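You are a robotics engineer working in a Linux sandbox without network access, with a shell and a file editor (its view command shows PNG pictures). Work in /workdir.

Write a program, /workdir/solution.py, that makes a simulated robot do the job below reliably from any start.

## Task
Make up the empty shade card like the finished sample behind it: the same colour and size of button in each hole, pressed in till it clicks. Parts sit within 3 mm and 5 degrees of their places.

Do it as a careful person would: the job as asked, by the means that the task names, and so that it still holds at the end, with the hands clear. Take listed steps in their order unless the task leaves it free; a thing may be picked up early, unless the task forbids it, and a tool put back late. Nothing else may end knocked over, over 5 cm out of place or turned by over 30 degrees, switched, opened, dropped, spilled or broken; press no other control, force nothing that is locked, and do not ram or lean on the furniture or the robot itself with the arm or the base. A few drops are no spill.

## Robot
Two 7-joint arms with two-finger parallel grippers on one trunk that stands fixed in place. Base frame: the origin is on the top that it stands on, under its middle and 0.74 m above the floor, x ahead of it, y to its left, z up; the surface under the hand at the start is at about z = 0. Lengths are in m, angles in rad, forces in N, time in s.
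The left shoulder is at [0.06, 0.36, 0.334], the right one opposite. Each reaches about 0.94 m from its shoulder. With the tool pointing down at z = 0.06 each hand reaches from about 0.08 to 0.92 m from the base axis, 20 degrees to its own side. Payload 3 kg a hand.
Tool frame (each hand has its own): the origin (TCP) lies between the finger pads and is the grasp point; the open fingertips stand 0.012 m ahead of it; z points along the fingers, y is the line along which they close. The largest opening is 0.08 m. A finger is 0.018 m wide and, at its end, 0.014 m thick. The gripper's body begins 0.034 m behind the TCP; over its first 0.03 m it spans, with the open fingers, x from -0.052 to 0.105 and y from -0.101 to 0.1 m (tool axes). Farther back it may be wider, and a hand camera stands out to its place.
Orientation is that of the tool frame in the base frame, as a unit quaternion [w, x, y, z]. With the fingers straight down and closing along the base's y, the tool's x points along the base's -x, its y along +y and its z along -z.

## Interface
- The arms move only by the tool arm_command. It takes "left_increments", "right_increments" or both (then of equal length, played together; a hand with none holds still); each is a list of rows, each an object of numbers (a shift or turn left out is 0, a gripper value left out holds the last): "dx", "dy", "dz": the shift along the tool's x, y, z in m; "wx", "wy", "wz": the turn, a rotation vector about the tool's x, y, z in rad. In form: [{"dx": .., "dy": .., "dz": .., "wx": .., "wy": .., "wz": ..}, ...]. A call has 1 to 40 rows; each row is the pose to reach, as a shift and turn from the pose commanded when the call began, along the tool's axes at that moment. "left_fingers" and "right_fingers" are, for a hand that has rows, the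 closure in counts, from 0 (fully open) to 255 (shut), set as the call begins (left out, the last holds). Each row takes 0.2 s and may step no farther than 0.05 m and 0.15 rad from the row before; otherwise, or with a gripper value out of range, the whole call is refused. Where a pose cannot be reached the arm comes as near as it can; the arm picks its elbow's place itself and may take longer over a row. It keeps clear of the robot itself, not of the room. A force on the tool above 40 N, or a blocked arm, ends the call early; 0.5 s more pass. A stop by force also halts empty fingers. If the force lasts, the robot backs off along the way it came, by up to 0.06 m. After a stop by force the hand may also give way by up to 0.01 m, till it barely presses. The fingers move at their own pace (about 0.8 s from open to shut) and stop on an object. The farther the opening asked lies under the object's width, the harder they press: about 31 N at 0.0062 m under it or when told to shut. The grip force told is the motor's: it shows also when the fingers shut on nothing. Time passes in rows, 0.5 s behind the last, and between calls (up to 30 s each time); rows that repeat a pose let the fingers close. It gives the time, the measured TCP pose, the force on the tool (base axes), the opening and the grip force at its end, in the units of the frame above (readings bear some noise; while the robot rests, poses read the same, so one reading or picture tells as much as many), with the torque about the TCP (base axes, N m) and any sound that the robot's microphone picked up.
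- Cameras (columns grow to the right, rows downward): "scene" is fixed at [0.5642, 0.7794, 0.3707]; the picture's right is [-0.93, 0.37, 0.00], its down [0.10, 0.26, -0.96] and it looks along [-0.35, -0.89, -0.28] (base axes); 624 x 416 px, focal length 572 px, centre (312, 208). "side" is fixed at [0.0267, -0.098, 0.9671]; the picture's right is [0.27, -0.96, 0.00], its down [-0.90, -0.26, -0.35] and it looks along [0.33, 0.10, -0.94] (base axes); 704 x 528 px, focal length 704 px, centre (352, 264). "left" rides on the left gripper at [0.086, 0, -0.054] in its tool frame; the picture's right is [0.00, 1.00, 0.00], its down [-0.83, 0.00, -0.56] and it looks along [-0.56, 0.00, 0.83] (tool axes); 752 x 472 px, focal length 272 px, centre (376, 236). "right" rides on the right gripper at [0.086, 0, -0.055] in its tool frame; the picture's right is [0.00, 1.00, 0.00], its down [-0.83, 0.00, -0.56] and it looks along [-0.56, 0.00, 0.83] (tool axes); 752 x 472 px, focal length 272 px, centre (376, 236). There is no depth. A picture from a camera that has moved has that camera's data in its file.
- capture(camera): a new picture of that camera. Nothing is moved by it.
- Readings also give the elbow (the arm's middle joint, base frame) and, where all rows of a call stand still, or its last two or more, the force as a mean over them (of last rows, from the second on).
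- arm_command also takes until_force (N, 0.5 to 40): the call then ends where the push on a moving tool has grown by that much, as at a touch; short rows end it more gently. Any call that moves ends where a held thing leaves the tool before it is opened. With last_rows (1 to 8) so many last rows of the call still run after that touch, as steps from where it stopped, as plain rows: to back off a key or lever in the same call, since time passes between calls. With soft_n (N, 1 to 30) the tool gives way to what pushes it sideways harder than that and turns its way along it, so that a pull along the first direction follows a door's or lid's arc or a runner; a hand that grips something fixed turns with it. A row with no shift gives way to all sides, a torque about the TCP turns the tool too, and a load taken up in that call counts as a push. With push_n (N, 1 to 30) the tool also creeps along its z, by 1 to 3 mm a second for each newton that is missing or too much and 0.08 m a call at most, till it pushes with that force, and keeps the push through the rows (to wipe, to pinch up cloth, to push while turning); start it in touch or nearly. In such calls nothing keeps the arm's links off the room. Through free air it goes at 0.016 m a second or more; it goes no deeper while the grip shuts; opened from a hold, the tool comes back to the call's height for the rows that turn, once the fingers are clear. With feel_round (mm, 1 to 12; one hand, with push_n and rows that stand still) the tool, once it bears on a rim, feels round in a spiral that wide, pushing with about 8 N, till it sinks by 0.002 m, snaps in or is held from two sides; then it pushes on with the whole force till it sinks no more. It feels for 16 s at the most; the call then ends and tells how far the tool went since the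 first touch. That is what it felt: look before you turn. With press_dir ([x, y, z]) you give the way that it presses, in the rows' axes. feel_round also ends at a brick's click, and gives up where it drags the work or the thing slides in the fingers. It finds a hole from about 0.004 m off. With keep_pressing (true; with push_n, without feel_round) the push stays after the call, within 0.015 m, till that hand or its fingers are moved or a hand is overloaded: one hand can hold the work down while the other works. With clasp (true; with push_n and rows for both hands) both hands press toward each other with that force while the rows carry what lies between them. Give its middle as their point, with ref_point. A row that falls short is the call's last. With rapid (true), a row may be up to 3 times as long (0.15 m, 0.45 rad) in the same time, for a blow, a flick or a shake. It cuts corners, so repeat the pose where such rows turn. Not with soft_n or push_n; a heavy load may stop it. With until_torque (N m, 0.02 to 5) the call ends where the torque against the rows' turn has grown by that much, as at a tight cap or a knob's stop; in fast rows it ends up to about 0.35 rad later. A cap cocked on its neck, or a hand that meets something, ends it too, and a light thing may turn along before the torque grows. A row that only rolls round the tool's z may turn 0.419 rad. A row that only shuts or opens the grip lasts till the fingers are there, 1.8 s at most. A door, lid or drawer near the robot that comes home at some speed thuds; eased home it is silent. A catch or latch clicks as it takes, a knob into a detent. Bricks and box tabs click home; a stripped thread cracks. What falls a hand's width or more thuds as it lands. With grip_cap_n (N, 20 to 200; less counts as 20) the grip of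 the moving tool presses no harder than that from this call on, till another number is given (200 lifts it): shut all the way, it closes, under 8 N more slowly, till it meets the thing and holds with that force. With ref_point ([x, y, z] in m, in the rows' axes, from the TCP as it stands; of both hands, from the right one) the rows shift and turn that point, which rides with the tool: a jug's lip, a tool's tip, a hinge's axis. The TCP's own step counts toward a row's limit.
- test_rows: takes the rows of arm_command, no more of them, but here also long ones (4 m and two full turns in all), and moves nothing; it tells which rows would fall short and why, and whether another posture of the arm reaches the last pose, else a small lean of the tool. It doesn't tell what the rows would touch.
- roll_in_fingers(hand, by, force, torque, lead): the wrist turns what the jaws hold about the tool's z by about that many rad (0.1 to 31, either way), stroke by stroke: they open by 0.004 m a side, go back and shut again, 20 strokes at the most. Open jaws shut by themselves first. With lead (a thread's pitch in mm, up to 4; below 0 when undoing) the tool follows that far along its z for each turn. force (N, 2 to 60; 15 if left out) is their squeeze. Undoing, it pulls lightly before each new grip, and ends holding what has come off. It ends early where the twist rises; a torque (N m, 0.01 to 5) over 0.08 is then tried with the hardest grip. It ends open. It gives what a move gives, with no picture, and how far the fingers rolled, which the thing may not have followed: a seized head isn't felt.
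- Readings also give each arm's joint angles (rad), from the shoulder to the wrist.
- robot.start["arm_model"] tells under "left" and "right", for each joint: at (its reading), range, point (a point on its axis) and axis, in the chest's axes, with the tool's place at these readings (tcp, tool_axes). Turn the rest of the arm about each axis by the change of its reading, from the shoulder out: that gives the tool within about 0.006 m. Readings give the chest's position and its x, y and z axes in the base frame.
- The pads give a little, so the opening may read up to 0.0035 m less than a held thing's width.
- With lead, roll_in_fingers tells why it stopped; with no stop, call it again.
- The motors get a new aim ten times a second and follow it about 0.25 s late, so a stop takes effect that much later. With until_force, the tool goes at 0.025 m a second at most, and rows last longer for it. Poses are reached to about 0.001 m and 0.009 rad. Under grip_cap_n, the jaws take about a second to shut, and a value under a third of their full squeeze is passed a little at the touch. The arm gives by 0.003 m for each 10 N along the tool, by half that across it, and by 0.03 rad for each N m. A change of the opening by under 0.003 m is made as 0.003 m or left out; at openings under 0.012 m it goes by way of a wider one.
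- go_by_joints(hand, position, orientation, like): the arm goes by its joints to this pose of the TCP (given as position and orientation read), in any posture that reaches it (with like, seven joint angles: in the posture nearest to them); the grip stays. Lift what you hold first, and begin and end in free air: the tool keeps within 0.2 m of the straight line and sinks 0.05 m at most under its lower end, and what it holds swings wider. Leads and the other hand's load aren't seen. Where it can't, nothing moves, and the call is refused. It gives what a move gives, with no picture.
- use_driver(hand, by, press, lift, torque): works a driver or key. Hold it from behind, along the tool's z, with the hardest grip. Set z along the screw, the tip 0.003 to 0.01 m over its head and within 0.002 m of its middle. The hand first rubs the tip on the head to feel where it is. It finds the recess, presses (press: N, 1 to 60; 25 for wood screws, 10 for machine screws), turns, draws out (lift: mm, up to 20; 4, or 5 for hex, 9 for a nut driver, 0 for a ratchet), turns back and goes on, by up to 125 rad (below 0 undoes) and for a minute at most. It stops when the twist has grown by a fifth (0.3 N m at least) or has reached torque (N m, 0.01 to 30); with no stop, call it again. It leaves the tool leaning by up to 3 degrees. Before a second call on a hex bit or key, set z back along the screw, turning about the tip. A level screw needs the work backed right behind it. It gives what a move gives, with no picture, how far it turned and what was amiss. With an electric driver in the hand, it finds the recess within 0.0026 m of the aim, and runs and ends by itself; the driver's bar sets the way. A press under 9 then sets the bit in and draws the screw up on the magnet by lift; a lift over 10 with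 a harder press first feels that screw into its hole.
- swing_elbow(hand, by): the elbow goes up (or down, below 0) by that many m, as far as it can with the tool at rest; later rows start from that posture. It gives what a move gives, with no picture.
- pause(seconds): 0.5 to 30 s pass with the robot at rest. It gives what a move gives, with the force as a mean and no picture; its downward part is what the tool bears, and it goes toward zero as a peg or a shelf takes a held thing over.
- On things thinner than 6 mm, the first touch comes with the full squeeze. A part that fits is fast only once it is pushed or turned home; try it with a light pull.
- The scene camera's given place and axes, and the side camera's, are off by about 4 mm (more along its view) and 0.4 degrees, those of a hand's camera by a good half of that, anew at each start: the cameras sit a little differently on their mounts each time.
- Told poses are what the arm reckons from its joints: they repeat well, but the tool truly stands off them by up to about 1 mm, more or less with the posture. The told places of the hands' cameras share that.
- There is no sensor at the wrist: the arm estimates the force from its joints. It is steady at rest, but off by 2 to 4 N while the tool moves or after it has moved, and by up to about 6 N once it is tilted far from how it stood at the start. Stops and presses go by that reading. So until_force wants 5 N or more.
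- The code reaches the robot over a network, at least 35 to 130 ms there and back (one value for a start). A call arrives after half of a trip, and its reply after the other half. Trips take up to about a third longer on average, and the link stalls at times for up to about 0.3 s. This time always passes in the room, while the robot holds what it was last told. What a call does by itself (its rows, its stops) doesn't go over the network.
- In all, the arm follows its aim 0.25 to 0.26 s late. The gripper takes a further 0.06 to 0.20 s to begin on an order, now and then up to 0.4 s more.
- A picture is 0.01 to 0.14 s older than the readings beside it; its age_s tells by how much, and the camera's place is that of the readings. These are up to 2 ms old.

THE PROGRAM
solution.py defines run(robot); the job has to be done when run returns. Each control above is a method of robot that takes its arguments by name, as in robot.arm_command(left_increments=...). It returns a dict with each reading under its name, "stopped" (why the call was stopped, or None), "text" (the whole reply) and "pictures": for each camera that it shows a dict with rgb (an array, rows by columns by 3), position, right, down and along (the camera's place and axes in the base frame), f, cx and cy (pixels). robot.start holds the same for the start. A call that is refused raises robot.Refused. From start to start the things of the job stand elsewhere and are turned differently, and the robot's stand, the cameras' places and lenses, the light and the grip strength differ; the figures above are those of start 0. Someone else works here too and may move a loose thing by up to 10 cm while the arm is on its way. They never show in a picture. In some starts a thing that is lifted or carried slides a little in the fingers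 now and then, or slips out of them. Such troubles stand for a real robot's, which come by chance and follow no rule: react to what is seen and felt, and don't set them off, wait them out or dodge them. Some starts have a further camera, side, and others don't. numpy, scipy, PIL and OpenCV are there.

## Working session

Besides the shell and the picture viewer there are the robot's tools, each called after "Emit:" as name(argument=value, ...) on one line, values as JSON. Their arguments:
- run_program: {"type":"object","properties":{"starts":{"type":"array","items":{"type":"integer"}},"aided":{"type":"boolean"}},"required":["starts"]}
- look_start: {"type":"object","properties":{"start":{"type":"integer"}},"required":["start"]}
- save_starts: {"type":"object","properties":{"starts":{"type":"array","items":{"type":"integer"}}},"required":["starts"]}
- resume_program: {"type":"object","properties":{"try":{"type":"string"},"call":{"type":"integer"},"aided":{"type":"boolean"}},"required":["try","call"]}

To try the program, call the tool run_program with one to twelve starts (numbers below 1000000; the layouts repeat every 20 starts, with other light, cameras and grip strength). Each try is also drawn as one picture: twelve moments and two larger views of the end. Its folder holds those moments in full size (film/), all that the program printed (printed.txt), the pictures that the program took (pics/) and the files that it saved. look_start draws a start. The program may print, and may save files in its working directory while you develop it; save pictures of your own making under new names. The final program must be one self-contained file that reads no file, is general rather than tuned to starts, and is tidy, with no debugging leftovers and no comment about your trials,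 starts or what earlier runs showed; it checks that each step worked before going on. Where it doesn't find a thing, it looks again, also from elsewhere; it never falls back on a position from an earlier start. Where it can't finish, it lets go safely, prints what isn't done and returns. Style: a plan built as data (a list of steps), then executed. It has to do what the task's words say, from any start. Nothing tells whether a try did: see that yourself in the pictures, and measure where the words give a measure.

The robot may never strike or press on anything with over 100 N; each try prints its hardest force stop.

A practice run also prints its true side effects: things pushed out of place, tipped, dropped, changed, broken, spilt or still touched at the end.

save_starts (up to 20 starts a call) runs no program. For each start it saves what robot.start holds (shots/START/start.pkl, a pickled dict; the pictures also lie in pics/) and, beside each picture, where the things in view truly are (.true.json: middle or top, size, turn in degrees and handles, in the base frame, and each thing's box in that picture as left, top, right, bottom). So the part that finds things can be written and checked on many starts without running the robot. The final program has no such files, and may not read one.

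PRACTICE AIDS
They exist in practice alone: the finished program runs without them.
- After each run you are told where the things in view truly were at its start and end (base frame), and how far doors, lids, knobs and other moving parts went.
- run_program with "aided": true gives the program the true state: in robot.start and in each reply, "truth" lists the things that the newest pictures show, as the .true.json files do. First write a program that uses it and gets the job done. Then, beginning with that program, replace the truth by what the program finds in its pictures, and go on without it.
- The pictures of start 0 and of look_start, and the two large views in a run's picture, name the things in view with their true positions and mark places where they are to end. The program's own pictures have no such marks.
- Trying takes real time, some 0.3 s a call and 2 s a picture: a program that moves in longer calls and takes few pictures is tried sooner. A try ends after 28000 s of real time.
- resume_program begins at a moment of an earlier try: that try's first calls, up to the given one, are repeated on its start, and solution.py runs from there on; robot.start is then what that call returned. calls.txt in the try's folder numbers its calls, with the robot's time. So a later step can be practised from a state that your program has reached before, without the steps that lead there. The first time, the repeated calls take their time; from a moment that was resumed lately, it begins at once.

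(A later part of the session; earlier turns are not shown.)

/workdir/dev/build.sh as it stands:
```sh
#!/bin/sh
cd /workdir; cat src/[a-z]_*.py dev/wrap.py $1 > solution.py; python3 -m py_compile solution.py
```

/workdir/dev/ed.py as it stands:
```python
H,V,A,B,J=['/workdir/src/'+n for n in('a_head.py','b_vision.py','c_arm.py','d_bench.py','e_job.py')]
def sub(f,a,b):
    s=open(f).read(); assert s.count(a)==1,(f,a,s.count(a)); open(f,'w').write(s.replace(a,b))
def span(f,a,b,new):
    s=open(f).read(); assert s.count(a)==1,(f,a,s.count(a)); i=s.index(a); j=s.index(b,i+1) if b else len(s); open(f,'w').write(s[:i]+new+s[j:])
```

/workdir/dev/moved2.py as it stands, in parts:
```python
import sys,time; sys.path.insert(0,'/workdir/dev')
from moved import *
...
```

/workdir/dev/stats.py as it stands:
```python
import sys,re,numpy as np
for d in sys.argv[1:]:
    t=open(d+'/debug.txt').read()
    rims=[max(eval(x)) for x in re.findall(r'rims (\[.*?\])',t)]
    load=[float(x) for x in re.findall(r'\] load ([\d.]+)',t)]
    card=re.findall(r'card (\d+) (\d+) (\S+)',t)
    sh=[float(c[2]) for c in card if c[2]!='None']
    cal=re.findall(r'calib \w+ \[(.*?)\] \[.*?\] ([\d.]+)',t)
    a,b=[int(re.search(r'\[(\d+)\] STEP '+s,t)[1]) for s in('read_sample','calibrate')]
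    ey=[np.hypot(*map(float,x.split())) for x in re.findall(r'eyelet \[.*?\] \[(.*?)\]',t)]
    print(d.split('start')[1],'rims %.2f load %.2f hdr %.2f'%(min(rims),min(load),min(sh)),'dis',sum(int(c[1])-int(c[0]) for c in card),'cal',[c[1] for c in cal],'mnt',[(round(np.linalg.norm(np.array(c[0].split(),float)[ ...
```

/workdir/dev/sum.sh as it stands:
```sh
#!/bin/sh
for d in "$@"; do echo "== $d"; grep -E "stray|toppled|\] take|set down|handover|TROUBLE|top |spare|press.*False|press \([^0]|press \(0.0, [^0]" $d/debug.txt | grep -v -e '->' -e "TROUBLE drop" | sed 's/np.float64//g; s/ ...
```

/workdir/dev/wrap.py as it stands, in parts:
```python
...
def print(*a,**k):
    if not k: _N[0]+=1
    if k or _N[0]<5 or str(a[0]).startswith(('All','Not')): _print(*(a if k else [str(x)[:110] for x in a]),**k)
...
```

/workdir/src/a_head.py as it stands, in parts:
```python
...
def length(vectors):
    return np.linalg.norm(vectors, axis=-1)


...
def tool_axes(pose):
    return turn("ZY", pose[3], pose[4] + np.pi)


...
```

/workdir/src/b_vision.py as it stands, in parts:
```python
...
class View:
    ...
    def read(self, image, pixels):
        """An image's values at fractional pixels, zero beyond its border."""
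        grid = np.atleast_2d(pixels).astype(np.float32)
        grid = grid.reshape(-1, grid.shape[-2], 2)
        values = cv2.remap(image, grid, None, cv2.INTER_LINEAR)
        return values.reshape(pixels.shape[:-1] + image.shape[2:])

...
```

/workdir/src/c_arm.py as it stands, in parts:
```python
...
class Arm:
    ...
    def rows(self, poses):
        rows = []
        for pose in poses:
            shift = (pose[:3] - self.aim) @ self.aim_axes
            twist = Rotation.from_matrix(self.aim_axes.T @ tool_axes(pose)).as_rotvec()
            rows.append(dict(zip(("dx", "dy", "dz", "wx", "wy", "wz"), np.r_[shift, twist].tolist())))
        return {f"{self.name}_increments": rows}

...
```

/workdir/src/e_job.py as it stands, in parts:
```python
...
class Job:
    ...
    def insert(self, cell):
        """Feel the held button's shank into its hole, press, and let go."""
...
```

```bash
cd /workdir && N=12 sh dev/sum.sh runs/024*; grep -v -e '->' runs/024_start302/debug.txt | grep -v -E "empty_hand|rims|\] card|\] load" | cut -c1-140 | sed 's/np.float64//g; s/array//' | awk '/STEP fill/{f=1} f' | awk '{k=$0; sub(/^\[[0-9]+\]/,"",k); k=substr(k,1,22); if(k!=p) print; p=k}' | head -80
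```

```text
== runs/024_start300
[151] press (0.0, 0.0) [ 0.5 -0.3  4. ] False
[153] press (-1.5, 0.0) [-0.8  1.   0. ] True
== runs/024_start301
[170] press (0.0, 0.0) [ 0.3 -0.1  5.3] False
[172] press (-1.5, 0.0) [-0.6  1.   0.5] True
== runs/024_start302
[22] TROUBLE the card's eyelets are not where they were expected
[91] press (0.0, 0.0) [-0.2  0.4  5.3] False
[93] press (-1.5, 0.0) [-0.3  1.   0.9] True
[131] TROUBLE the teal button is out of reach
[167] TROUBLE the pink button is out of reach
== runs/024_start303
== runs/024_start304
== runs/024_start305
== runs/024_start306
[66] press (0.0, 0.0) [0.8 0.2 4.6] False
[68] press (-1.5, 0.0) [-0.7  1.7 -0.1] True
[150] press (0.0, 0.0) [-0.  -0.7  5.3] False
[152] press (-1.5, 0.0) [-1.4  0.9 -0.1] True
[228] seen left [ 0.21 -0.21  0.02 -1.61  0.  ] spare 0.028 [ 1.3  1.4 -0. ]
[233] drag ('large', 'spare') [ 0.213 -0.205  0.012] [0.048 0.013] [0.048 0.012]
[253] seen left [ 0.26 -0.19  0.02 -1.22  0.  ] spare 0.028 [-0.2  0.3 -0. ]
[258] drag ('large', 'spare') [ 0.26  -0.194  0.012] [-0.048 -0.012] [-0.048 -0.013]
== runs/024_start307
[200] seen left [ 0.28 -0.24  0.02 -1.07  0.  ] spare 0.018 [-0.2  3.  -0. ]
[205] drag ('small', 'spare') [ 0.279 -0.232  0.012] [0.06 0.  ] [ 0.059 -0.001]
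[225] seen left [ 0.34 -0.23  0.02 -1.13  0.  ] spare 0.018 [ 1.   1.3 -0. ]
[230] drag ('small', 'spare') [ 0.339 -0.233  0.012] [-0.059  0.001] [-0.06  0.  ]
== runs/024_start308
== runs/024_start309
[194] seen left [ 0.2  -0.19  0.03 -1.47  0.  ] spare 0.028 [ 1.7  0.5 -0. ]
[199] drag ('large', 'spare') [ 0.205 -0.19   0.012] [0.026 0.015] [0.026 0.015]
[222] seen left [ 0.23 -0.18  0.02 -1.27  0.  ] spare 0.028 [ 1.7  0.5 -0. ]
[227] drag ('large', 'spare') [ 0.23  -0.175  0.012] [-0.026 -0.015] [-0.026 -0.016]
[54] STEP fill (8,)
[57] seen left [ 0.35  0.16  0.02 -0.6   0.  ] pink 0.028 [ 0.1 -1.   0. ]
[63] eyelet [ 0.24  0.06  0.03 -1.04  0.  ] [0.2 0.3]
[65] press (0.0, 0.0) [-0.3  1.1 -0.3] True
[66] STEP fill (5,)
[70] seen left [ 0.25 -0.24  0.02 -1.72  0.  ] teal 0.023 [-0.8 -1.3 -0. ]
[76] eyelet [ 0.2   0.    0.03 -0.74  0.  ] [0.2 0. ]
[78] press (0.0, 0.0) [-0.2  0.2  0.1] True
[79] STEP fill (0,)
[83] seen left [ 0.41 -0.25  0.02 -1.04  0.  ] pink 0.018 [-0.8 -2.9 -0. ]
[89] eyelet [ 0.26 -0.03  0.03 -1.1   0.  ] [-0.2 -0.8]
[91] press (0.0, 0.0) [-0.2  0.4  5.3] False
[93] press (-1.5, 0.0) [-0.3  1.   0.9] True
[94] STEP fill (1,)
[98] seen left [ 0.24 -0.29  0.02 -2.5   0.  ] teal 0.018 [-1.4 -2.3 -0. ]
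[104] eyelet [ 0.21 -0.04  0.03 -1.06  0.  ] [ 0.2 -0.4]
[106] press (0.0, 0.0) [-0.5  0.5 -0.5] True
[107] STEP fill (2,)
[111] seen left [ 0.42  0.19  0.02 -0.43  0.  ] purple 0.018 [ 0.3 -1.4 -0. ]
[118] eyelet [ 0.17 -0.05  0.03 -3.42  0.  ] [0.3 1.1]
[120] press (0.0, 0.0) [0.1 0.2 0.1] True
[121] STEP fill (9,)
[122]    test left hand would fall short: row 7, 8 (row 7: joint 2, 7 at its end (1 is at the shoulder); short by 0.011 m and 0.977 rad; ano
[131] TROUBLE the teal button is out of reach
[131] STEP fill (9,)
[132]    test left hand would fall short: row 5, 6 (row 5: joint 2, 7 at its end (1 is at the shoulder); short by 0.007 m and 0.995 rad; ano
[137] TROUBLE the teal button is out of reach
[137] STEP fill (9,)
[138]    test left hand would fall short: row 5, 6 (row 5: joint 2, 7 at its end (1 is at the shoulder); short by 0.007 m and 0.995 rad; ano
[143] TROUBLE the teal button is out of reach
[143] STEP fill (9,)
[144]    test left hand would fall short: row 5, 6 (row 5: joint 2, 7 at its end (1 is at the shoulder); short by 0.007 m and 0.995 rad; ano
[149] TROUBLE the teal button is out of reach
[149] STEP fill (9,)
[150]    test left hand would fall short: row 5, 6 (row 5: joint 2, 7 at its end (1 is at the shoulder); short by 0.007 m and 0.995 rad; ano
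[155] TROUBLE the teal button is out of reach
[155] STEP fill (9,)
[156]    test left hand would fall short: row 5, 6 (row 5: joint 2, 7 at its end (1 is at the shoulder); short by 0.007 m and 0.995 rad; ano
[161] TROUBLE the teal button is out of reach
[161] STEP fill (4,)
[162]    test left hand would fall short: row 5, 6 (row 5: joint 2, 7 at its end (1 is at the shoulder); short by 0.007 m and 0.995 rad; ano
[167] TROUBLE the pink button is out of reach
[167] STEP fill (4,)
[168]    test left hand would fall short: row 5, 6 (row 5: joint 2, 7 at its end (1 is at the shoulder); short by 0.007 m and 0.995 rad; ano
[173] TROUBLE the pink button is out of reach
[173] STEP fill (4,)
[174]    test left hand would fall short: row 5, 6 (row 5: joint 2, 7 at its end (1 is at the shoulder); short by 0.007 m and 0.995 rad; ano
[179] TROUBLE the pink button is out of reach
[179] STEP fill (4,)
[180]    test left hand would fall short: row 5, 6 (row 5: joint 2, 7 at its end (1 is at the shoulder); short by 0.007 m and 0.995 rad; ano
[185] TROUBLE the pink button is out of reach
[185] STEP fill (4,)
[186]    test left hand would fall short: row 5, 6 (row 5: joint 2, 7 at its end (1 is at the shoulder); short by 0.007 m and 0.995 rad; ano
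[191] TROUBLE the pink button is out of reach
[191] STEP fill (4,)
[192]    test left hand would fall short: row 5, 6 (row 5: joint 2, 7 at its end (1 is at the shoulder); short by 0.007 m and 0.995 rad; ano
[197] TROUBLE the pink button is out of reach
[197] STEP fill (10,)
[200] seen left [ 0.26 -0.03  0.03 -1.1   0.  ] pink 0.018 [-0.   0.1 -0. ]
[205] drag ('small', 'pink') [ 0.26  -0.029  0.014] [ 0.068 -0.018] [ 0.068 -0.019]
[212] seen left [ 0.37  0.22  0.02 -0.43  0.  ] purple 0.028 [ 1.3 -4.1 -0. ]
[218] eyelet [ 0.21  0.02  0.03 -0.7   0.  ] [1.4 0. ]
[220] press (0.0, 0.0) [-0.4  0.6 -0.2] True
[221] STEP fill (11,)
[225] seen left [ 0.3  -0.3   0.02 -1.23  0.  ] orange 0.028 [ 0.  -0.1 -0. ]
[231] eyelet [ 0.16  0.01  0.03 -3.08  0.  ] [-0.2  0.5]
[233] press (0.0, 0.0) [0.4 0.4 0.2] True
[234] STEP fill (6,)
[238] seen left [ 0.4   0.14  0.02 -0.58  0.  ] purple 0.023 [-0.1 -3.3 -0. ]
[244] eyelet [ 0.22 -0.02  0.03 -1.17  0.  ] [-0.7 -0.3]
[246] press (0.0, 0.0) [0.  0.3 0.2] True
[247] STEP fill (7,)
[251] seen left [ 0.32  0.24  0.02 -0.43  0.  ] orange 0.023 [ 1.2 -1.9 -0. ]
[257] eyelet [ 0.18 -0.04  0.03 -3.09  0.  ] [0.1 0.8]
[259] press (0.0, 0.0) [0.2 0.2 0.4] True
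[260] STEP fill (3,)
[264] seen left [ 0.35 -0.3   0.02 -1.31  0.  ] orange 0.018 [ 0.1 -1.1 -0. ]
[270] eyelet [ 0.19 -0.08  0.03 -1.14  0.  ] [-0.5 -0.2]
[272] press (0.0, 0.0) [ 0.  -0.5 -0.5] True
[273] STEP put_things_back ()
```

```bash
cd /workdir && python3 - <<'EOF'
import pickle,numpy as np
from scipy.spatial.transform import Rotation
s,l=pickle.load(open('runs/024_start302/log.pkl','rb'))
for i in list(range(113,137))+list(range(197,200))+list(range(226,237)):
    n,k,r=l[i]
    if n=='test_rows':
        rows=k.get('left_increments') or k['right_increments']
        print(i,'test',len(rows),np.round(list(rows[-1].values()),2).tolist(),r['text'][:250] if i in(121,122,128,131) else r['text'][:75])
    elif n=='arm_command':
        w,x,y,z=r['left_orientation']; a=Rotation.from_quat([x,y,z,w]).as_matrix()
        print(i,np.round(r['left_position'],2).tolist(),round(np.arctan2(-a[1,0],-a[0,0]),2),np.round(r['left_joint angles'],2).tolist())
print([j['range'] for j in s['arm_model']['left']['joints']] if 'joints' in s['arm_model']['left'] else s['arm_model']['left'].keys())
EOF
```

```text
113 [0.42, 0.19, 0.02] -0.43 [0.19, 0.36, 0.16, 2.66, -0.4, 0.14, 0.3]
114 test 7 [0.13, -0.33, -0.0, -0.0, 0.0, 2.99] every row is in reach
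115 [0.2, -0.02, 0.06] -3.03 [0.22, 0.39, 0.82, 2.62, -0.88, 0.37, -1.18]
116 [0.17, -0.05, 0.06] 2.86 [0.27, 0.48, 0.88, 2.55, -0.94, 0.46, -1.43]
118 [0.17, -0.05, 0.04] 2.87 [0.36, 0.53, 0.78, 2.52, -1.04, 0.43, -1.35]
119 [0.17, -0.05, 0.03] 2.86 [0.39, 0.56, 0.74, 2.5, -1.09, 0.42, -1.33]
120 [0.17, -0.05, 0.03] 2.87 [0.39, 0.56, 0.74, 2.5, -1.09, 0.42, -1.32]
121 test 8 [0.15, -0.2, -0.2, -0.0, 0.0, 2.87] left hand would fall short: row 7, 8 (row 7: joint 2, 7 at its end (1 is at the shoulder); short by 0.011 m and 0.977 rad; another posture of the arm reaches the last pose)
122 test 10 [0.15, -0.2, -0.2, -0.0, 0.0, 2.87] left hand would fall short: row 8, 9, 10 (row 8: joint 2, 7 at its end (1 is at the shoulder); short by 0.006 m and 0.785 rad; another posture of the arm reaches the last pose)
123 test 10 [0.15, -0.2, -0.2, -0.0, 0.0, 2.87] left hand would fall short: row 8, 9, 10 (row 8: joint 2, 7 at its end (1 i
124 [0.28, -0.02, 0.15] 2.86 [-0.52, 0.3, 1.48, 2.59, -0.53, 0.59, -2.0]
125 test 6 [0.05, -0.14, -0.08, 0.0, -0.0, 2.86] left hand would fall short: row 5, 6 (row 5: joint 2, 7 at its end (1 is at
126 test 8 [0.05, -0.14, -0.08, 0.0, -0.0, 2.86] left hand would fall short: row 6, 7, 8 (row 6: joint 2, 7 at its end (1 is
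127 test 8 [0.05, -0.14, -0.08, 0.0, -0.0, 2.86] left hand would fall short: row 6, 7, 8 (row 6: joint 2, 7 at its end (1 is
128 test 6 [0.05, -0.14, -0.08, 0.0, -0.0, 2.86] left hand would fall short: row 5, 6 (row 5: joint 2, 7 at its end (1 is at the shoulder); short by 0.007 m and 0.995 rad; another posture of the arm reaches the last pose)
129 test 8 [0.05, -0.14, -0.08, 0.0, -0.0, 2.86] left hand would fall short: row 6, 7, 8 (row 6: joint 2, 7 at its end (1 is
130 test 8 [0.05, -0.14, -0.08, 0.0, -0.0, 2.86] left hand would fall short: row 6, 7, 8 (row 6: joint 2, 7 at its end (1 is
131 test 6 [0.05, -0.14, -0.08, 0.0, -0.0, 2.86] left hand would fall short: row 5, 6 (row 5: joint 2, 7 at its end (1 is at the shoulder); short by 0.007 m and 0.995 rad; another posture of the arm reaches the last pose)
132 test 8 [0.05, -0.14, -0.08, 0.0, -0.0, 2.86] left hand would fall short: row 6, 7, 8 (row 6: joint 2, 7 at its end (1 is
133 test 8 [0.05, -0.14, -0.08, 0.0, -0.0, 2.86] left hand would fall short: row 6, 7, 8 (row 6: joint 2, 7 at its end (1 is
134 test 6 [0.05, -0.14, -0.08, 0.0, -0.0, 2.86] left hand would fall short: row 5, 6 (row 5: joint 2, 7 at its end (1 is at
135 test 8 [0.05, -0.14, -0.08, 0.0, -0.0, 2.86] left hand would fall short: row 6, 7, 8 (row 6: joint 2, 7 at its end (1 is
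136 test 8 [0.05, -0.14, -0.08, 0.0, -0.0, 2.86] left hand would fall short: row 6, 7, 8 (row 6: joint 2, 7 at its end (1 is
197 test 4 [-0.02, 0.02, 0.12, -0.0, 0.0, -2.32] every row is in reach
198 [0.26, -0.03, 0.06] -1.09 [0.48, 0.33, 0.52, 2.56, -0.51, 0.33, 0.37]
226 [0.3, -0.3, 0.02] -1.23 [0.87, 0.96, 0.43, 1.51, -0.51, 0.78, 0.28]
227 [0.3, -0.3, 0.02] -1.23 [0.87, 0.96, 0.43, 1.51, -0.51, 0.78, 0.28]
228 test 6 [0.34, -0.02, -0.0, 0.0, 0.0, 1.85] every row is in reach
229 [0.16, 0.01, 0.06] -3.08 [0.17, 0.32, 0.9, 2.74, -0.92, 0.32, -1.15]
231 [0.17, 0.01, 0.04] -3.08 [0.3, 0.41, 0.73, 2.69, -1.09, 0.3, -1.01]
232 [0.17, 0.01, 0.03] -3.08 [0.35, 0.44, 0.67, 2.67, -1.17, 0.29, -0.95]
233 [0.17, 0.01, 0.03] -3.08 [0.36, 0.44, 0.66, 2.67, -1.19, 0.29, -0.93]
234 test 7 [0.24, -0.12, 0.0, 0.0, 0.0, -2.5] every row is in reach
235 [0.17, 0.01, 0.04] -3.08 [0.32, 0.4, 0.72, 2.7, -1.1, 0.3, -1.0]
236 [0.4, 0.14, 0.06] -0.57 [0.15, 0.25, 0.35, 2.69, -0.36, 0.24, 0.26]
dict_keys(['at', 'range', 'point', 'axis', 'slides', 'tcp', 'tool_axes'])
```

```bash
cd /workdir && python3 - <<'EOF'
import sys; sys.path.insert(0,'/workdir/dev')
from ed import *
sub(A,'''        rows = []
        for pose in poses:
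            shift = (pose[:3] - self.aim) @ self.aim_axes
            twist = Rotation.from_matrix(self.aim_axes.T @ tool_axes(pose)).as_rotvec()
''','''        """Poses as a call's rows; a turn that passes half a circle carries on the same way round."""
        rows, twist = [], np.zeros(3)
        for pose in poses:
            shift = (pose[:3] - self.aim) @ self.aim_axes
            before, twist = twist, Rotation.from_matrix(self.aim_axes.T @ tool_axes(pose)).as_rotvec()
            if length(twist - before) > np.pi:
                twist *= 1 - 2 * np.pi / length(twist)
''')
EOF
sh dev/build.sh; sed -n 20,30p runs/024_start302/calls.txt | tr '\n' ';'
```

```text
20 18.0 s test_rows;21 19.9 s arm_command;22 20.0 s capture;23 20.3 s test_rows;24 23.5 s arm_command;25 23.6 s capture;26 24.2 s test_rows;27 25.2 s arm_command;28 25.3 s capture;29 26.0 s test_rows;30 27.8 s arm_command;
```

Emit:
resume_program(try="024_start302", call=21)

```text
start 302: the program ran to its end; ended at 318 s after 244 calls; force stops 0; side effects: none; picture: runs/025_start302/film.png
truly, at the start (base frame, m): empty shade card middle [0.269, -0.046, 0.007], turned -165.0 degrees; large teal button middle [0.271, 0.262, 0.014], turned 65.0 degrees; medium orange button middle [0.322, 0.238, 0.014], turned 65.0 degrees; large purple button middle [0.373, 0.214, 0.014], turned 65.0 degrees; small purple button middle [0.423, 0.19, 0.014], turned 65.0 degrees; medium pink button middle [0.247, 0.209, 0.014], turned 65.0 degrees; large pink button middle [0.348, 0.161, 0.014], turned 65.0 degrees; medium purple button middle [0.398, 0.137, 0.014], turned 65.0 degrees; medium teal button middle [0.246, -0.24, 0.014], turned 86.0 degrees; small pink button middle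 [0.413, -0.251, 0.014], turned 86.0 degrees; small teal button middle [0.242, -0.297, 0.014], turned 86.0 degrees; large orange button middle [0.297, -0.301, 0.014], turned 86.0 degrees; small orange button middle [0.353, -0.305, 0.014], turned 86.0 degrees; orange button pot middle [0.455, -0.39, 0.021], turned -90.0 degrees; finished sample card middle [0.571, -0.013, 0.091], turned -80.0 degrees; teal button pot middle [0.37, -0.39, 0.021], turned -90.0 degrees
truly, at the end (base frame, m): empty shade card middle [0.185, -0.019, 0.007], turned -163.0 degrees; large teal button middle [0.184, 0.048, 0.016], turned 50.0 degrees; medium orange button middle [0.105, -0.025, 0.016], turned -82.0 degrees; large purple button middle [0.138, 0.034, 0.016], turned 59.0 degrees; small purple button middle [0.165, -0.056, 0.016], turned -104.0 degrees; medium pink button middle [0.243, 0.016, 0.016], turned 52.0 degrees; large pink button middle [0.23, 0.061, 0.016], turned 43.0 degrees; medium purple button middle [0.151, -0.011, 0.016], turned 27.0 degrees; medium teal button middle [0.197, 0.003, 0.016], turned 153.0 degrees; small pink button middle [0.257, -0.029, 0.016], turned 87.0 degrees; small teal button middle [0.211, -0.042, 0.016], turned 180.0 degrees; large orange button middle [0.092, 0.02, 0.016], turned -18.0 degrees; small orange button middle [0.119, -0.07, 0.016], turned 100.0 degrees
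fill: the left hand did not arrive: stopped in row 4 (left hand): the arm was blocked (arm near the robot's bo
All twelve buttons clicked home.
```

```bash
cd /workdir && grep -E "test|TROUBLE|drag|eyelet" runs/025_start302/debug.txt | cut -c1-140
```

```text
[54] eyelet [ 0.24  0.06  0.03 -1.04  0.  ] [-0.2 -0.3]
[67] eyelet [ 0.2   0.    0.03 -0.75  0.  ] [ 0.7 -0.1]
[80] eyelet [ 0.26 -0.03  0.03 -1.1   0.  ] [-0.4  0.2]
[95] eyelet [ 0.21 -0.04  0.03 -1.06  0.  ] [ 1.  -0.2]
[109] eyelet [ 0.17 -0.05  0.03 -3.42  0.  ] [0.7 1.1]
[126] eyelet [0.19 0.05 0.03 0.96 0.  ] [-0.9 -0.9]
[139] eyelet [0.25 0.02 0.03 1.11 0.  ] [-0.1 -0.4]
[151] drag ('small', 'pink') [ 0.259 -0.031  0.014] [ 0.068 -0.018] [ 0.067 -0.018]
[164] eyelet [0.21 0.02 0.03 0.9  0.  ] [0.  1.3]
[180] eyelet [ 0.16  0.01  0.03 -3.09  0.  ] [-0.3  2.8]
[193] eyelet [ 0.22 -0.02  0.03 -1.17  0.  ] [-0.2 -0.4]
[205] TROUBLE the left hand did not arrive: stopped in row 4 (left hand): the arm was blocked (arm near the robot's body); the commanded pos
[208] eyelet [ 0.17 -0.03  0.03 -3.09  0.  ] [0.  1.2]
[221] eyelet [ 0.19 -0.08  0.03 -1.14  0.  ] [-0.6 -0.4]
[233] drag ('small', 'pink') [ 0.323 -0.046  0.014] [-0.067  0.018] [-0.068  0.019]
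```

```bash
cd /workdir && python3 - <<'EOF'
import pickle,numpy as np
from scipy.spatial.transform import Rotation
s,l=pickle.load(open('runs/025_start302/log.pkl','rb'))
for i in list(range(201,212)):
    n,k,r=l[i]
    if n=='test_rows':
        rows=k.get('left_increments') or k['right_increments']
        print(i,'test',len(rows),np.round(list(rows[-1].values()),2).tolist(),r['text'][:75])
    elif n=='arm_command':
        w,x,y,z=r['left_orientation']; a=Rotation.from_quat([x,y,z,w]).as_matrix()
        print(i,len(k['left_increments']),np.round(r['left_position'],3).tolist(),round(np.arctan2(-a[1,0],-a[0,0]),2),np.round(r['left_joint angles'],2).tolist(),r['left_contact_force'],r['stopped'])
EOF
```

```text
201 1 [0.319, 0.238, 0.024] -0.45 [0.04, 0.28, 0.09, 2.86, -1.3, 0.02, 0.97] [-0.3, 2.3, 2.9] None
202 1 [0.319, 0.238, 0.024] -0.45 [0.05, 0.28, 0.08, 2.86, -1.31, 0.03, 1.0] [-0.2, -0.8, 3.8] None
203 test 7 [0.01, -0.31, -0.0, -0.0, -0.0, 2.64] every row is in reach
204 22 [0.319, 0.236, 0.056] -0.45 [-0.29, 0.1, 0.53, 3.0, -0.67, 0.06, 0.45] [1.2, 1.3, 2.4] stopped in row 4 (left hand): the arm was blocked (arm near the robot's body); the commanded pose is now the measured one
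205 test 5 [0.01, -0.31, 0.03, -0.0, 0.02, 2.64] every row is in reach
206 20 [0.174, -0.035, 0.06] -3.09 [0.1, 0.52, 1.0, 2.58, -1.07, 0.5, -1.04] [0.4, 1.4, 1.6] None
208 2 [0.175, -0.034, 0.038] -3.09 [0.18, 0.58, 0.89, 2.55, -1.17, 0.48, -0.98] [-0.7, 0.7, 3.7] None
209 9 [0.174, -0.034, 0.026] -3.1 [0.22, 0.61, 0.85, 2.53, -1.21, 0.48, -0.95] [-1.5, 0.9, 4.3] stopped in row 9 (left hand): the force on the tool changed by as much as was asked; the commanded pose now lies on the row's line, as far along as the tool got
210 1 [0.174, -0.034, 0.026] -3.09 [0.22, 0.61, 0.85, 2.53, -1.22, 0.47, -0.94] [-2.2, -0.8, 1.8] None
211 test 6 [0.16, 0.28, 0.0, -0.0, 0.0, -1.78] every row is in reach
```

```bash
cd /workdir && python3 - <<'EOF'
import re,glob,numpy as np
R=[]
for d in sorted(glob.glob('runs/01[4-9]_*')+glob.glob('runs/02*')):
    t=open(d+'/debug.txt').read()
    for h,p in re.findall(r'seen (\w+) \[(.*?)\]',t):
        p=np.array(p.split(),float); r=np.hypot(p[0]-.06,p[1]-(.36 if h=='left' else -.36)); R.append(r)
    for m in re.findall(r'TROUBLE (the \w+ hand did not arrive.{0,90})',t): print(d,m)
print(len(R),np.histogram(R,[.26,.28,.29,.30,.31,.32,.35,.5,.7,.74,.8]))
EOF
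```

```text
runs/021_start114 the right hand did not arrive: fell short
runs/021_start114 the right hand did not arrive: fell short
runs/021_start114 the right hand did not arrive: fell short
runs/021_start114 the right hand did not arrive: fell short
runs/021_start114 the right hand did not arrive: fell short
runs/021_start114 the right hand did not arrive: fell short
runs/021_start114 the right hand did not arrive: fell short
runs/025_start302 the left hand did not arrive: stopped in row 4 (left hand): the arm was blocked (arm near the robot's body); the comma
624 (array([ 12,  17,  19,  13,  15,  45, 131, 311,  47,  14]), array([0.26, 0.28, 0.29, 0.3 , 0.31, 0.32, 0.35, 0.5 , 0.7 , 0.74, 0.8 ]))
```

Emit:
run_program(starts=[310,311,312,313,314,315,316,317,318,319])

```text
start 310: the program ran to its end; ended at 252 s after 211 calls; force stops 0; side effects: none; picture: runs/026_start310/film.png
truly, at the start (base frame, m): empty shade card middle [0.326, -0.032, 0.007], turned 83.0 degrees; large teal button middle [0.208, 0.189, 0.014], turned 107.0 degrees; medium orange button middle [0.261, 0.206, 0.014], turned 107.0 degrees; large purple button middle [0.314, 0.223, 0.014], turned 107.0 degrees; small purple button middle [0.368, 0.24, 0.014], turned 107.0 degrees; medium pink button middle [0.225, 0.134, 0.014], turned 107.0 degrees; large pink button middle [0.332, 0.167, 0.014], turned 107.0 degrees; medium purple button middle [0.385, 0.184, 0.014], turned 107.0 degrees; medium teal button middle [0.207, -0.218, 0.014], turned 88.0 degrees; small pink button middle [0.375, -0.223, 0.014], turned 88.0 degrees; small teal button middle [0.205, -0.276, 0.014], turned 88.0 degrees; large orange button middle [0.261, -0.277, 0.014],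 turned 88.0 degrees; small orange button middle [0.317, -0.279, 0.014], turned 88.0 degrees; finished sample card middle [0.56, -0.117, 0.091], turned -83.0 degrees; orange button pot middle [0.455, -0.39, 0.021], turned -90.0 degrees; teal button pot middle [0.37, -0.39, 0.021], turned -90.0 degrees
truly, at the end (base frame, m): empty shade card middle [0.326, -0.033, 0.007], turned 83.0 degrees; large teal button middle [0.388, -0.059, 0.016], turned -37.0 degrees; medium orange button middle [0.353, 0.042, 0.016], turned 82.0 degrees; large purple button middle [0.394, -0.011, 0.016], turned 105.0 degrees; small purple button middle [0.3, 0.001, 0.016], turned 72.0 degrees; medium pink button middle [0.335, -0.1, 0.016], turned 92.0 degrees; large pink button middle [0.382, -0.106, 0.016], turned 122.0 degrees; medium purple button middle [0.347, -0.005, 0.016], turned 84.0 degrees; medium teal button middle [0.341, -0.053, 0.016], turned -175.0 degrees; small pink button middle [0.288, -0.095, 0.016], turned 60.0 degrees; small teal button middle [0.294, -0.047, 0.016], turned -179.0 degrees; large orange button middle [0.4, 0.037, 0.016], turned 160.0 degrees; small orange button middle [0.306, 0.048, 0.016], turned 105.0 degrees
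All twelve buttons clicked home.

start 311: the program ran to its end; ended at 234 s after 208 calls; force stops 0; side effects: none; picture: runs/026_start311/film.png
truly, at the start (base frame, m): empty shade card middle [0.286, -0.042, 0.007], turned -101.0 degrees; large teal button middle [0.309, 0.205, 0.014], turned 98.0 degrees; medium orange button middle [0.365, 0.212, 0.014], turned 98.0 degrees; large purple button middle [0.42, 0.22, 0.014], turned 98.0 degrees; small purple button middle [0.476, 0.227, 0.014], turned 98.0 degrees; medium pink button middle [0.317, 0.147, 0.014], turned 98.0 degrees; large pink button middle [0.428, 0.162, 0.014], turned 98.0 degrees; medium purple button middle [0.484, 0.17, 0.014], turned 98.0 degrees; medium teal button middle [0.223, -0.208, 0.014], turned 89.0 degrees; small pink button middle [0.391, -0.209, 0.014], turned 89.0 degrees; small teal button middle [0.222, -0.266, 0.014], turned 89.0 degrees; large orange button middle [0.278, -0.266, 0.014], turned 89.0 degrees; small orange button middle [0.334, -0.267, 0.014], turned 89.0 degrees; finished sample card middle [0.571, -0.104, 0.091], turned -82.0 degrees; orange button pot middle [0.455, -0.39, 0.021], turned -90.0 degrees; button block middle [0.397, 0.187, 0.006], turned -82.0 degrees
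truly, at the end (base frame, m): empty shade card middle [0.287, -0.041, 0.007], turned -101.0 degrees; large teal button middle [0.228, -0.011, 0.016], turned 73.0 degrees; medium orange button middle [0.256, -0.114, 0.016], turned 56.0 degrees; large purple button middle [0.219, -0.058, 0.016], turned 59.0 degrees; small purple button middle [0.311, -0.076, 0.016], turned 55.0 degrees; medium pink button middle [0.283, 0.027, 0.016], turned 82.0 degrees; large pink button middle [0.237, 0.036, 0.016], turned 65.0 degrees; medium purple button middle [0.265, -0.067, 0.016], turned 58.0 degrees; medium teal button middle [0.274, -0.02, 0.016], turned 172.0 degrees; small pink button middle [0.329, 0.018, 0.016], turned 72.0 degrees; small teal button middle [0.32, -0.029, 0.016], turned -174.0 degrees; large orange button middle [0.209, -0.105, 0.016], turned 105.0 degrees; small orange button middle [0.302, -0.123, 0.016], turned 92.0 degrees
All twelve buttons clicked home.

start 312: the program ran to its end; ended at 250 s after 200 calls; force stops 0; side effects: none; picture: runs/026_start312/film.png
truly, at the start (base frame, m): empty shade card middle [0.325, -0.002, 0.007], turned -74.0 degrees; large teal button middle [0.223, 0.236, 0.014], turned 111.0 degrees; medium orange button middle [0.275, 0.256, 0.014], turned 111.0 degrees; large purple button middle [0.327, 0.276, 0.014], turned 111.0 degrees; small purple button middle [0.38, 0.296, 0.014], turned 111.0 degrees; medium pink button middle [0.244, 0.182, 0.014], turned 111.0 degrees; large pink button middle [0.348, 0.222, 0.014], turned 111.0 degrees; medium purple button middle [0.4, 0.242, 0.014], turned 111.0 degrees; medium teal button middle [0.317, -0.207, 0.014], turned 98.0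 degrees; small pink button middle [0.483, -0.182, 0.014], turned 98.0 degrees; small teal button middle [0.325, -0.264, 0.014], turned 98.0 degrees; large orange button middle [0.381, -0.256, 0.014], turned 98.0 degrees; small orange button middle [0.436, -0.248, 0.014], turned 98.0 degrees; finished sample card middle [0.568, 0.011, 0.091], turned -88.0 degrees; small black button middle [0.428, -0.19, 0.014], turned 98.0 degrees; orange button pot middle [0.455, -0.34, 0.021], turned -90.0 degrees
truly, at the end (base frame, m): empty shade card middle [0.323, -0.003, 0.007], turned -74.0 degrees; large teal button middle [0.257, -0.003, 0.016], turned 28.0 degrees; medium orange button middle [0.328, -0.083, 0.016], turned 85.0 degrees; large purple button middle [0.27, -0.049, 0.016], turned 65.0 degrees; small purple button middle [0.36, -0.024, 0.016], turned 70.0 degrees; medium pink button middle [0.289, 0.056, 0.016], turned 100.0 degrees; large pink button middle [0.244, 0.043, 0.016], turned 77.0 degrees; medium purple button middle [0.315, -0.036, 0.016], turned 89.0 degrees; medium teal button middle [0.302, 0.01, 0.016], turned 109.0 degrees; small pink button middle [0.334, 0.069, 0.016], turned 129.0 degrees; small teal button middle [0.347, 0.023, 0.016], turned 116.0 degrees; large orange button middle [0.283, -0.095, 0.016], turned 105.0 degrees; small orange button middle [0.373, -0.07, 0.016], turned 120.0 degrees
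All twelve buttons clicked home.

start 313: the program ran to its end; ended at 244 s after 208 calls; force stops 0; side effects: none; picture: runs/026_start313/film.png
truly, at the start (base frame, m): empty shade card middle [0.306, -0.041, 0.007], turned -78.0 degrees; large teal button middle [0.145, 0.195, 0.014], turned 100.0 degrees; medium orange button middle [0.201, 0.205, 0.014], turned 100.0 degrees; large purple button middle [0.256, 0.215, 0.014], turned 100.0 degrees; small purple button middle [0.311, 0.225, 0.014], turned 100.0 degrees; medium pink button middle [0.156, 0.138, 0.014], turned 100.0 degrees; large pink button middle [0.266, 0.158, 0.014], turned 100.0 degrees; medium purple button middle [0.321, 0.168, 0.014], turned 100.0 degrees; medium teal button middle [0.229, -0.215, 0.014], turned 91.0 degrees; small pink button middle [0.397, -0.212, 0.014], turned 91.0 degrees; small teal button middle [0.23, -0.273, 0.014], turned 91.0 degrees; large orange button middle [0.286, -0.272, 0.014], turned 91.0 degrees; small orange button middle [0.342, -0.271, 0.014], turned 91.0 degrees; finished sample card middle [0.552, 0.024, 0.091], turned -92.0 degrees; orange button pot middle [0.455, -0.39, 0.021], turned -90.0 degrees; leaflet middle [0.629, -0.58, 0.133], turned -90.0 degrees
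truly, at the end (base frame, m): empty shade card middle [0.307, -0.042, 0.007], turned -78.0 degrees; large teal button middle [0.241, -0.038, 0.016], turned 45.0 degrees; medium orange button middle [0.306, -0.122, 0.016], turned 51.0 degrees; large purple button middle [0.25, -0.085, 0.016], turned 84.0 degrees; small purple button middle [0.342, -0.065, 0.016], turned 71.0 degrees; medium pink button middle [0.277, 0.019, 0.016], turned 81.0 degrees; large pink button middle [0.231, 0.009, 0.016], turned 80.0 degrees; medium purple button middle [0.296, -0.075, 0.016], turned 75.0 degrees; medium teal button middle [0.287, -0.028, 0.016], turned 121.0 degrees; small pink button middle [0.323, 0.029, 0.016], turned 98.0 degrees; small teal button middle [0.333, -0.018, 0.016], turned -179.0 degrees; large orange button middle [0.26, -0.132, 0.016], turned 94.0 degrees; small orange button middle [0.352, -0.112, 0.016], turned 107.0 degrees
All twelve buttons clicked home.

start 314: the program ran to its end; ended at 236 s after 206 calls; force stops 1, the hardest at 40 N; side effects: none; picture: runs/026_start314/film.png
truly, at the start (base frame, m): empty shade card middle [0.266, -0.036, 0.007], turned -83.0 degrees; large teal button middle [0.119, 0.187, 0.014], turned 106.0 degrees; medium orange button middle [0.173, 0.203, 0.014], turned 106.0 degrees; large purple button middle [0.227, 0.218, 0.014], turned 106.0 degrees; small purple button middle [0.28, 0.234, 0.014], turned 106.0 degrees; medium pink button middle [0.136, 0.131, 0.014], turned 106.0 degrees; large pink button middle [0.243, 0.163, 0.014], turned 106.0 degrees; medium purple button middle [0.297, 0.179, 0.014], turned 106.0 degrees; medium teal button middle [0.282, -0.242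, 0.014], turned 82.0 degrees; small pink button middle [0.448, -0.265, 0.014], turned 82.0 degrees; small teal button middle [0.274, -0.299, 0.014], turned 82.0 degrees; large orange button middle [0.329, -0.307, 0.014], turned 82.0 degrees; small orange button middle [0.385, -0.315, 0.014], turned 82.0 degrees; small black button middle [0.393, -0.257, 0.014], turned 82.0 degrees; button block middle [0.361, -0.282, 0.006], turned -98.0 degrees; large black button middle [0.337, -0.25, 0.014], turned 82.0 degrees
truly, at the end (base frame, m): empty shade card middle [0.266, -0.038, 0.007], turned -83.0 degrees; large teal button middle [0.2, -0.028, 0.016], turned 133.0 degrees; medium orange button middle [0.259, -0.117, 0.016], turned 44.0 degrees; large purple button middle [0.206, -0.076, 0.016], turned 70.0 degrees; small purple button middle [0.299, -0.064, 0.016], turned 87.0 degrees; medium pink button middle [0.24, 0.025, 0.016], turned 82.0 degrees; large pink button middle [0.194, 0.019, 0.016], turned 81.0 degrees; medium purple button middle [0.253, -0.07, 0.016], turned 78.0 degrees; medium teal button middle [0.247, -0.022, 0.016], turned 87.0 degrees; small pink button middle [0.287, 0.031, 0.016], turned 86.0 degrees; small teal button middle [0.293, -0.016, 0.016], turned 139.0 degrees; large orange button middle [0.213, -0.124, 0.016], turned 86.0 degrees; small orange button middle [0.306, -0.111, 0.016], turned 92.0 degrees
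All twelve buttons clicked home.

start 315: the program ran to its end; ended at 253 s after 207 calls; force stops 0; side effects: none; picture: runs/026_start315/film.png
truly, at the start (base frame, m): empty shade card middle [0.294, -0.06, 0.007], turned -93.0 degrees; large teal button middle [0.257, 0.162, 0.014], turned 97.0 degrees; medium orange button middle [0.312, 0.168, 0.014], turned 97.0 degrees; large purple button middle [0.368, 0.174, 0.014], turned 97.0 degrees; small purple button middle [0.424, 0.181, 0.014], turned 97.0 degrees; medium pink button middle [0.263, 0.104, 0.014], turned 97.0 degrees; large pink button middle [0.375, 0.117, 0.014], turned 97.0 degrees; medium purple button middle [0.43, 0.123, 0.014], turned 97.0 degrees; medium teal button middle [0.218, -0.23, 0.014], turned 95.0 degrees; small pink button middle [0.386, -0.216, 0.014], turned 95.0 degrees; small teal button middle [0.223, -0.288, 0.014], turned 95.0 degrees; large orange button middle [0.279, -0.283, 0.014], turned 95.0 degrees; small orange button middle [0.335, -0.279, 0.014], turned 95.0 degrees; orange button pot middle [0.455, -0.39, 0.021], turned -90.0 degrees; teal button pot middle [0.37, -0.39, 0.021], turned -90.0 degrees; leaflet middle [0.629, -0.58, 0.133], turned -90.0 degrees
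truly, at the end (base frame, m): empty shade card middle [0.294, -0.059, 0.007], turned -92.0 degrees; large teal button middle [0.23, -0.039, 0.016], turned 93.0 degrees; medium orange button middle [0.273, -0.137, 0.016], turned 75.0 degrees; large purple button middle [0.228, -0.087, 0.016], turned 56.0 degrees; small purple button middle [0.322, -0.091, 0.016], turned 63.0 degrees; medium pink button middle [0.28, 0.007, 0.016], turned 90.0 degrees; large pink button middle [0.233, 0.009, 0.016], turned 79.0 degrees; medium purple button middle [0.275, -0.089, 0.016], turned 73.0 degrees; medium teal button middle [0.277, -0.041, 0.016], turned -165.0 degrees; small pink button middle [0.326, 0.005, 0.016], turned 60.0 degrees; small teal button middle [0.324, -0.043, 0.016], turned -168.0 degrees; large orange button middle [0.226, -0.135, 0.016], turned 104.0 degrees; small orange button middle [0.32, -0.139, 0.016], turned 100.0 degrees
All twelve buttons clicked home.

start 316: the program ran to its end; ended at 239 s after 212 calls; force stops 0; side effects: none; picture: runs/026_start316/film.png
truly, at the start (base frame, m): empty shade card middle [0.323, -0.063, 0.007], turned -3.0 degrees; large teal button middle [0.157, 0.153, 0.014], turned 119.0 degrees; medium orange button middle [0.206, 0.18, 0.014], turned 119.0 degrees; large purple button middle [0.255, 0.208, 0.014], turned 119.0 degrees; small purple button middle [0.304, 0.235, 0.014], turned 119.0 degrees; medium pink button middle [0.186, 0.102, 0.014], turned 119.0 degrees; large pink button middle [0.283, 0.157, 0.014], turned 119.0 degrees; medium purple button middle [0.332, 0.184, 0.014], turned 119.0 degrees; medium teal button middle [0.277, -0.259, 0.014], turned 98.0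 degrees; small pink button middle [0.443, -0.235, 0.014], turned 98.0 degrees; small teal button middle [0.285, -0.317, 0.014], turned 98.0 degrees; large orange button middle [0.341, -0.308, 0.014], turned 98.0 degrees; small orange button middle [0.396, -0.3, 0.014], turned 98.0 degrees; finished sample card middle [0.568, 0.008, 0.091], turned -98.0 degrees; orange button pot middle [0.455, -0.39, 0.021], turned -90.0 degrees; small black button middle [0.388, -0.243, 0.014], turned 98.0 degrees
truly, at the end (base frame, m): empty shade card middle [0.325, -0.066, 0.007], turned -3.0 degrees; large teal button middle [0.303, -0.129, 0.016], turned 84.0 degrees; medium orange button middle [0.401, -0.087, 0.016], turned 75.0 degrees; large purple button middle [0.351, -0.131, 0.016], turned 87.0 degrees; small purple button middle [0.356, -0.037, 0.016], turned 93.0 degrees; medium pink button middle [0.258, -0.079, 0.016], turned 75.0 degrees; large pink button middle [0.255, -0.126, 0.016], turned 94.0 degrees; medium purple button middle [0.354, -0.084, 0.016], turned 95.0 degrees; medium teal button middle [0.306, -0.082, 0.016], turned 108.0 degrees; small pink button middle [0.26, -0.032, 0.016], turned 91.0 degrees; small teal button middle [0.308, -0.035, 0.016], turned 120.0 degrees; large orange button middle [0.399, -0.134, 0.016], turned 170.0 degrees; small orange button middle [0.404, -0.04, 0.016], turned 155.0 degrees
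All twelve buttons clicked home.

start 317: the program ran to its end; ended at 234 s after 202 calls; force stops 0; side effects: none; picture: runs/026_start317/film.png
truly, at the start (base frame, m): empty shade card middle [0.288, -0.051, 0.007], turned -94.0 degrees; large teal button middle [0.258, 0.216, 0.014], turned 76.0 degrees; medium orange button middle [0.313, 0.202, 0.014], turned 76.0 degrees; large purple button middle [0.367, 0.188, 0.014], turned 76.0 degrees; small purple button middle [0.421, 0.174, 0.014], turned 76.0 degrees; medium pink button middle [0.244, 0.16, 0.014], turned 76.0 degrees; large pink button middle [0.352, 0.132, 0.014], turned 76.0 degrees; medium purple button middle [0.407, 0.118, 0.014], turned 76.0 degrees; medium teal button middle [0.354, -0.215, 0.014], turned 88.0 degrees; small pink button middle [0.521, -0.222, 0.014], turned 88.0 degrees; small teal button middle [0.351, -0.273, 0.014], turned 88.0 degrees; large orange button middle [0.407, -0.276, 0.014], turned 88.0 degrees; small orange button middle [0.463, -0.278, 0.014], turned 88.0 degrees; orange button pot middle [0.455, -0.39, 0.021], turned -90.0 degrees; small black button middle [0.465, -0.22, 0.014], turned 88.0 degrees; button block middle [0.436, -0.248, 0.006], turned -92.0 degrees
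truly, at the end (base frame, m): empty shade card middle [0.29, -0.053, 0.007], turned -94.0 degrees; large teal button middle [0.227, -0.031, 0.016], turned 50.0 degrees; medium orange button middle [0.268, -0.13, 0.016], turned 49.0 degrees; large purple button middle [0.224, -0.079, 0.016], turned 52.0 degrees; small purple button middle [0.318, -0.085, 0.016], turned 43.0 degrees; medium pink button middle [0.277, 0.014, 0.016], turned 57.0 degrees; large pink button middle [0.23, 0.017, 0.016], turned 59.0 degrees; medium purple button middle [0.271, -0.082, 0.016], turned 55.0 degrees; medium teal button middle [0.274, -0.034, 0.016], turned 89.0 degrees; small pink button middle [0.324, 0.011, 0.016], turned 87.0 degrees; small teal button middle [0.321, -0.037, 0.016], turned 96.0 degrees; large orange button middle [0.221, -0.127, 0.016], turned 85.0 degrees; small orange button middle [0.314, -0.133, 0.016], turned 83.0 degrees
All twelve buttons clicked home.

start 318: the program ran to its end; ended at 255 s after 220 calls; force stops 0; side effects: none; picture: runs/026_start318/film.png
truly, at the start (base frame, m): empty shade card middle [0.341, -0.066, 0.007], turned -84.0 degrees; large teal button middle [0.32, 0.202, 0.014], turned 104.0 degrees; medium orange button middle [0.374, 0.216, 0.014], turned 104.0 degrees; large purple button middle [0.429, 0.229, 0.014], turned 104.0 degrees; small purple button middle [0.483, 0.242, 0.014], turned 104.0 degrees; medium pink button middle [0.334, 0.146, 0.014], turned 104.0 degrees; large pink button middle [0.443, 0.173, 0.014], turned 104.0 degrees; medium purple button middle [0.497, 0.186, 0.014], turned 104.0 degrees; medium teal button middle [0.184, -0.259, 0.014], turned 89.0 degrees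; small pink button middle [0.352, -0.262, 0.014], turned 89.0 degrees; small teal button middle [0.183, -0.317, 0.014], turned 89.0 degrees; large orange button middle [0.239, -0.318, 0.014], turned 89.0 degrees; small orange button middle [0.295, -0.319, 0.014], turned 89.0 degrees; orange button pot middle [0.455, -0.39, 0.021], turned -90.0 degrees; leaflet middle [0.629, -0.58, 0.133], turned -90.0 degrees; teal button pot middle [0.37, -0.39, 0.021], turned -90.0 degrees
truly, at the end (base frame, m): empty shade card middle [0.342, -0.067, 0.007], turned -84.0 degrees; large teal button middle [0.276, -0.056, 0.016], turned 73.0 degrees; medium orange button middle [0.334, -0.146, 0.016], turned 84.0 degrees; large purple button middle [0.282, -0.104, 0.016], turned 59.0 degrees; small purple button middle [0.375, -0.093, 0.016], turned 64.0 degrees; medium pink button middle [0.318, -0.003, 0.016], turned 97.0 degrees; large pink button middle [0.271, -0.008, 0.016], turned 70.0 degrees; medium purple button middle [0.328, -0.098, 0.016], turned 83.0 degrees; medium teal button middle [0.323, -0.051, 0.016], turned -145.0 degrees; small pink button middle [0.365, 0.002, 0.016], turned 105.0 degrees; small teal button middle [0.37, -0.045, 0.016], turned -158.0 degrees; large orange button middle [0.287, -0.151, 0.016], turned -167.0 degrees; small orange button middle [0.38, -0.141, 0.016], turned 119.0 degrees
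All twelve buttons clicked home.

start 319: the program ran to its end; ended at 256 s after 226 calls; force stops 0; side effects: none; picture: runs/026_start319/film.png
truly, at the start (base frame, m): empty shade card middle [0.292, -0.065, 0.007], turned 81.0 degrees; large teal button middle [0.219, 0.184, 0.014], turned 97.0 degrees; medium orange button middle [0.275, 0.191, 0.014], turned 97.0 degrees; large purple button middle [0.33, 0.198, 0.014], turned 97.0 degrees; small purple button middle [0.386, 0.205, 0.014], turned 97.0 degrees; medium pink button middle [0.227, 0.126, 0.014], turned 97.0 degrees; large pink button middle [0.338, 0.141, 0.014], turned 97.0 degrees; medium purple button middle [0.393, 0.148, 0.014], turned 97.0 degrees; medium teal button middle [0.34, -0.238, 0.014], turned 84.0 degrees; small pink button middle [0.507, -0.256, 0.014], turned 84.0 degrees; small teal button middle [0.334, -0.295, 0.014], turned 84.0 degrees; large orange button middle [0.389, -0.301, 0.014], turned 84.0 degrees; small orange button middle [0.445, -0.307, 0.014], turned 84.0 degrees; small black button middle [0.451, -0.25, 0.014], turned 84.0 degrees; finished sample card middle [0.58, -0.002, 0.091], turned -109.0 degrees; button block middle [0.42, -0.276, 0.006], turned -96.0 degrees
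truly, at the end (base frame, m): empty shade card middle [0.29, -0.064, 0.007], turned 81.0 degrees; large teal button middle [0.35, -0.091, 0.016], turned 67.0 degrees; medium orange button middle [0.318, 0.01, 0.016], turned 76.0 degrees; large purple button middle [0.358, -0.044, 0.016], turned 76.0 degrees; small purple button middle [0.265, -0.03, 0.016], turned 61.0 degrees; medium pink button middle [0.297, -0.132, 0.016], turned 89.0 degrees; large pink button middle [0.343, -0.139, 0.016], turned 106.0 degrees; medium purple button middle [0.311, -0.037, 0.016], turned 73.0 degrees; medium teal button middle [0.304, -0.084, 0.016], turned 88.0 degrees; small pink button middle [0.25, -0.125, 0.016], turned 70.0 degrees; small teal button middle [0.258, -0.078, 0.016], turned 82.0 degrees; large orange button middle [0.365, 0.003, 0.016], turned 107.0 degrees; small orange button middle [0.272, 0.017, 0.016], turned 144.0 degrees
All twelve buttons clicked home.
```

```bash
cd /workdir && grep -E "TROUBLE|stray|\] top|press \(1.5|test " runs/026*/debug.txt | sed 's/runs.026_//; s/.debug.txt//; s/np.float64//g; s/array//' | cut -c1-150 | head -40; python3 dev/stats.py runs/026*
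```

```text
310 rims 0.41 load 0.36 hdr 0.63 dis 0 cal ['0.1', '0.13'] mnt [(4, 1), (1, 4)] smp 2 seen 13 ey 1.1 press 12 top 0 trb 0 40N 0
311 rims 0.28 load 0.28 hdr 0.67 dis 0 cal ['0.11', '0.05'] mnt [(4, 7), (1, 3)] smp 3 seen 14 ey 0.9 press 12 top 0 trb 0 40N 0
312 rims 0.32 load 0.38 hdr 0.66 dis 0 cal ['0.05', '0.14'] mnt [(2, 1), (2, 4)] smp 2 seen 12 ey 1.0 press 12 top 0 trb 0 40N 0
313 rims 0.39 load 0.32 hdr 0.64 dis 0 cal ['0.03', '0.12'] mnt [(2, 1), (2, 5)] smp 2 seen 12 ey 1.4 press 13 top 0 trb 0 40N 0
314 rims 0.35 load 0.33 hdr 0.56 dis 0 cal ['0.17', '0.13'] mnt [(2, 4), (4, 3)] smp 2 seen 12 ey 1.5 press 12 top 0 trb 0 40N 1
315 rims 0.35 load 0.30 hdr 0.64 dis 0 cal ['0.19', '0.13'] mnt [(5, 8), (8, 4)] smp 2 seen 13 ey 0.9 press 12 top 0 trb 0 40N 0
316 rims 0.37 load 0.33 hdr 0.66 dis 0 cal ['0.1', '0.16'] mnt [(1, 4), (4, 2)] smp 2 seen 12 ey 2.0 press 12 top 0 trb 0 40N 0
317 rims 0.39 load 0.35 hdr 0.67 dis 0 cal ['0.08', '0.08'] mnt [(6, 4), (3, 2)] smp 2 seen 12 ey 1.0 press 12 top 0 trb 0 40N 0
318 rims 0.30 load 0.33 hdr 0.65 dis 0 cal ['0.21', '0.11'] mnt [(4, 1), (2, 2)] smp 2 seen 14 ey 1.1 press 12 top 0 trb 0 40N 0
319 rims 0.45 load 0.35 hdr 0.58 dis 0 cal ['0.1', '0.11'] mnt [(4, 2), (3, 4)] smp 3 seen 12 ey 2.4 press 15 top 0 trb 0 40N 0
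```

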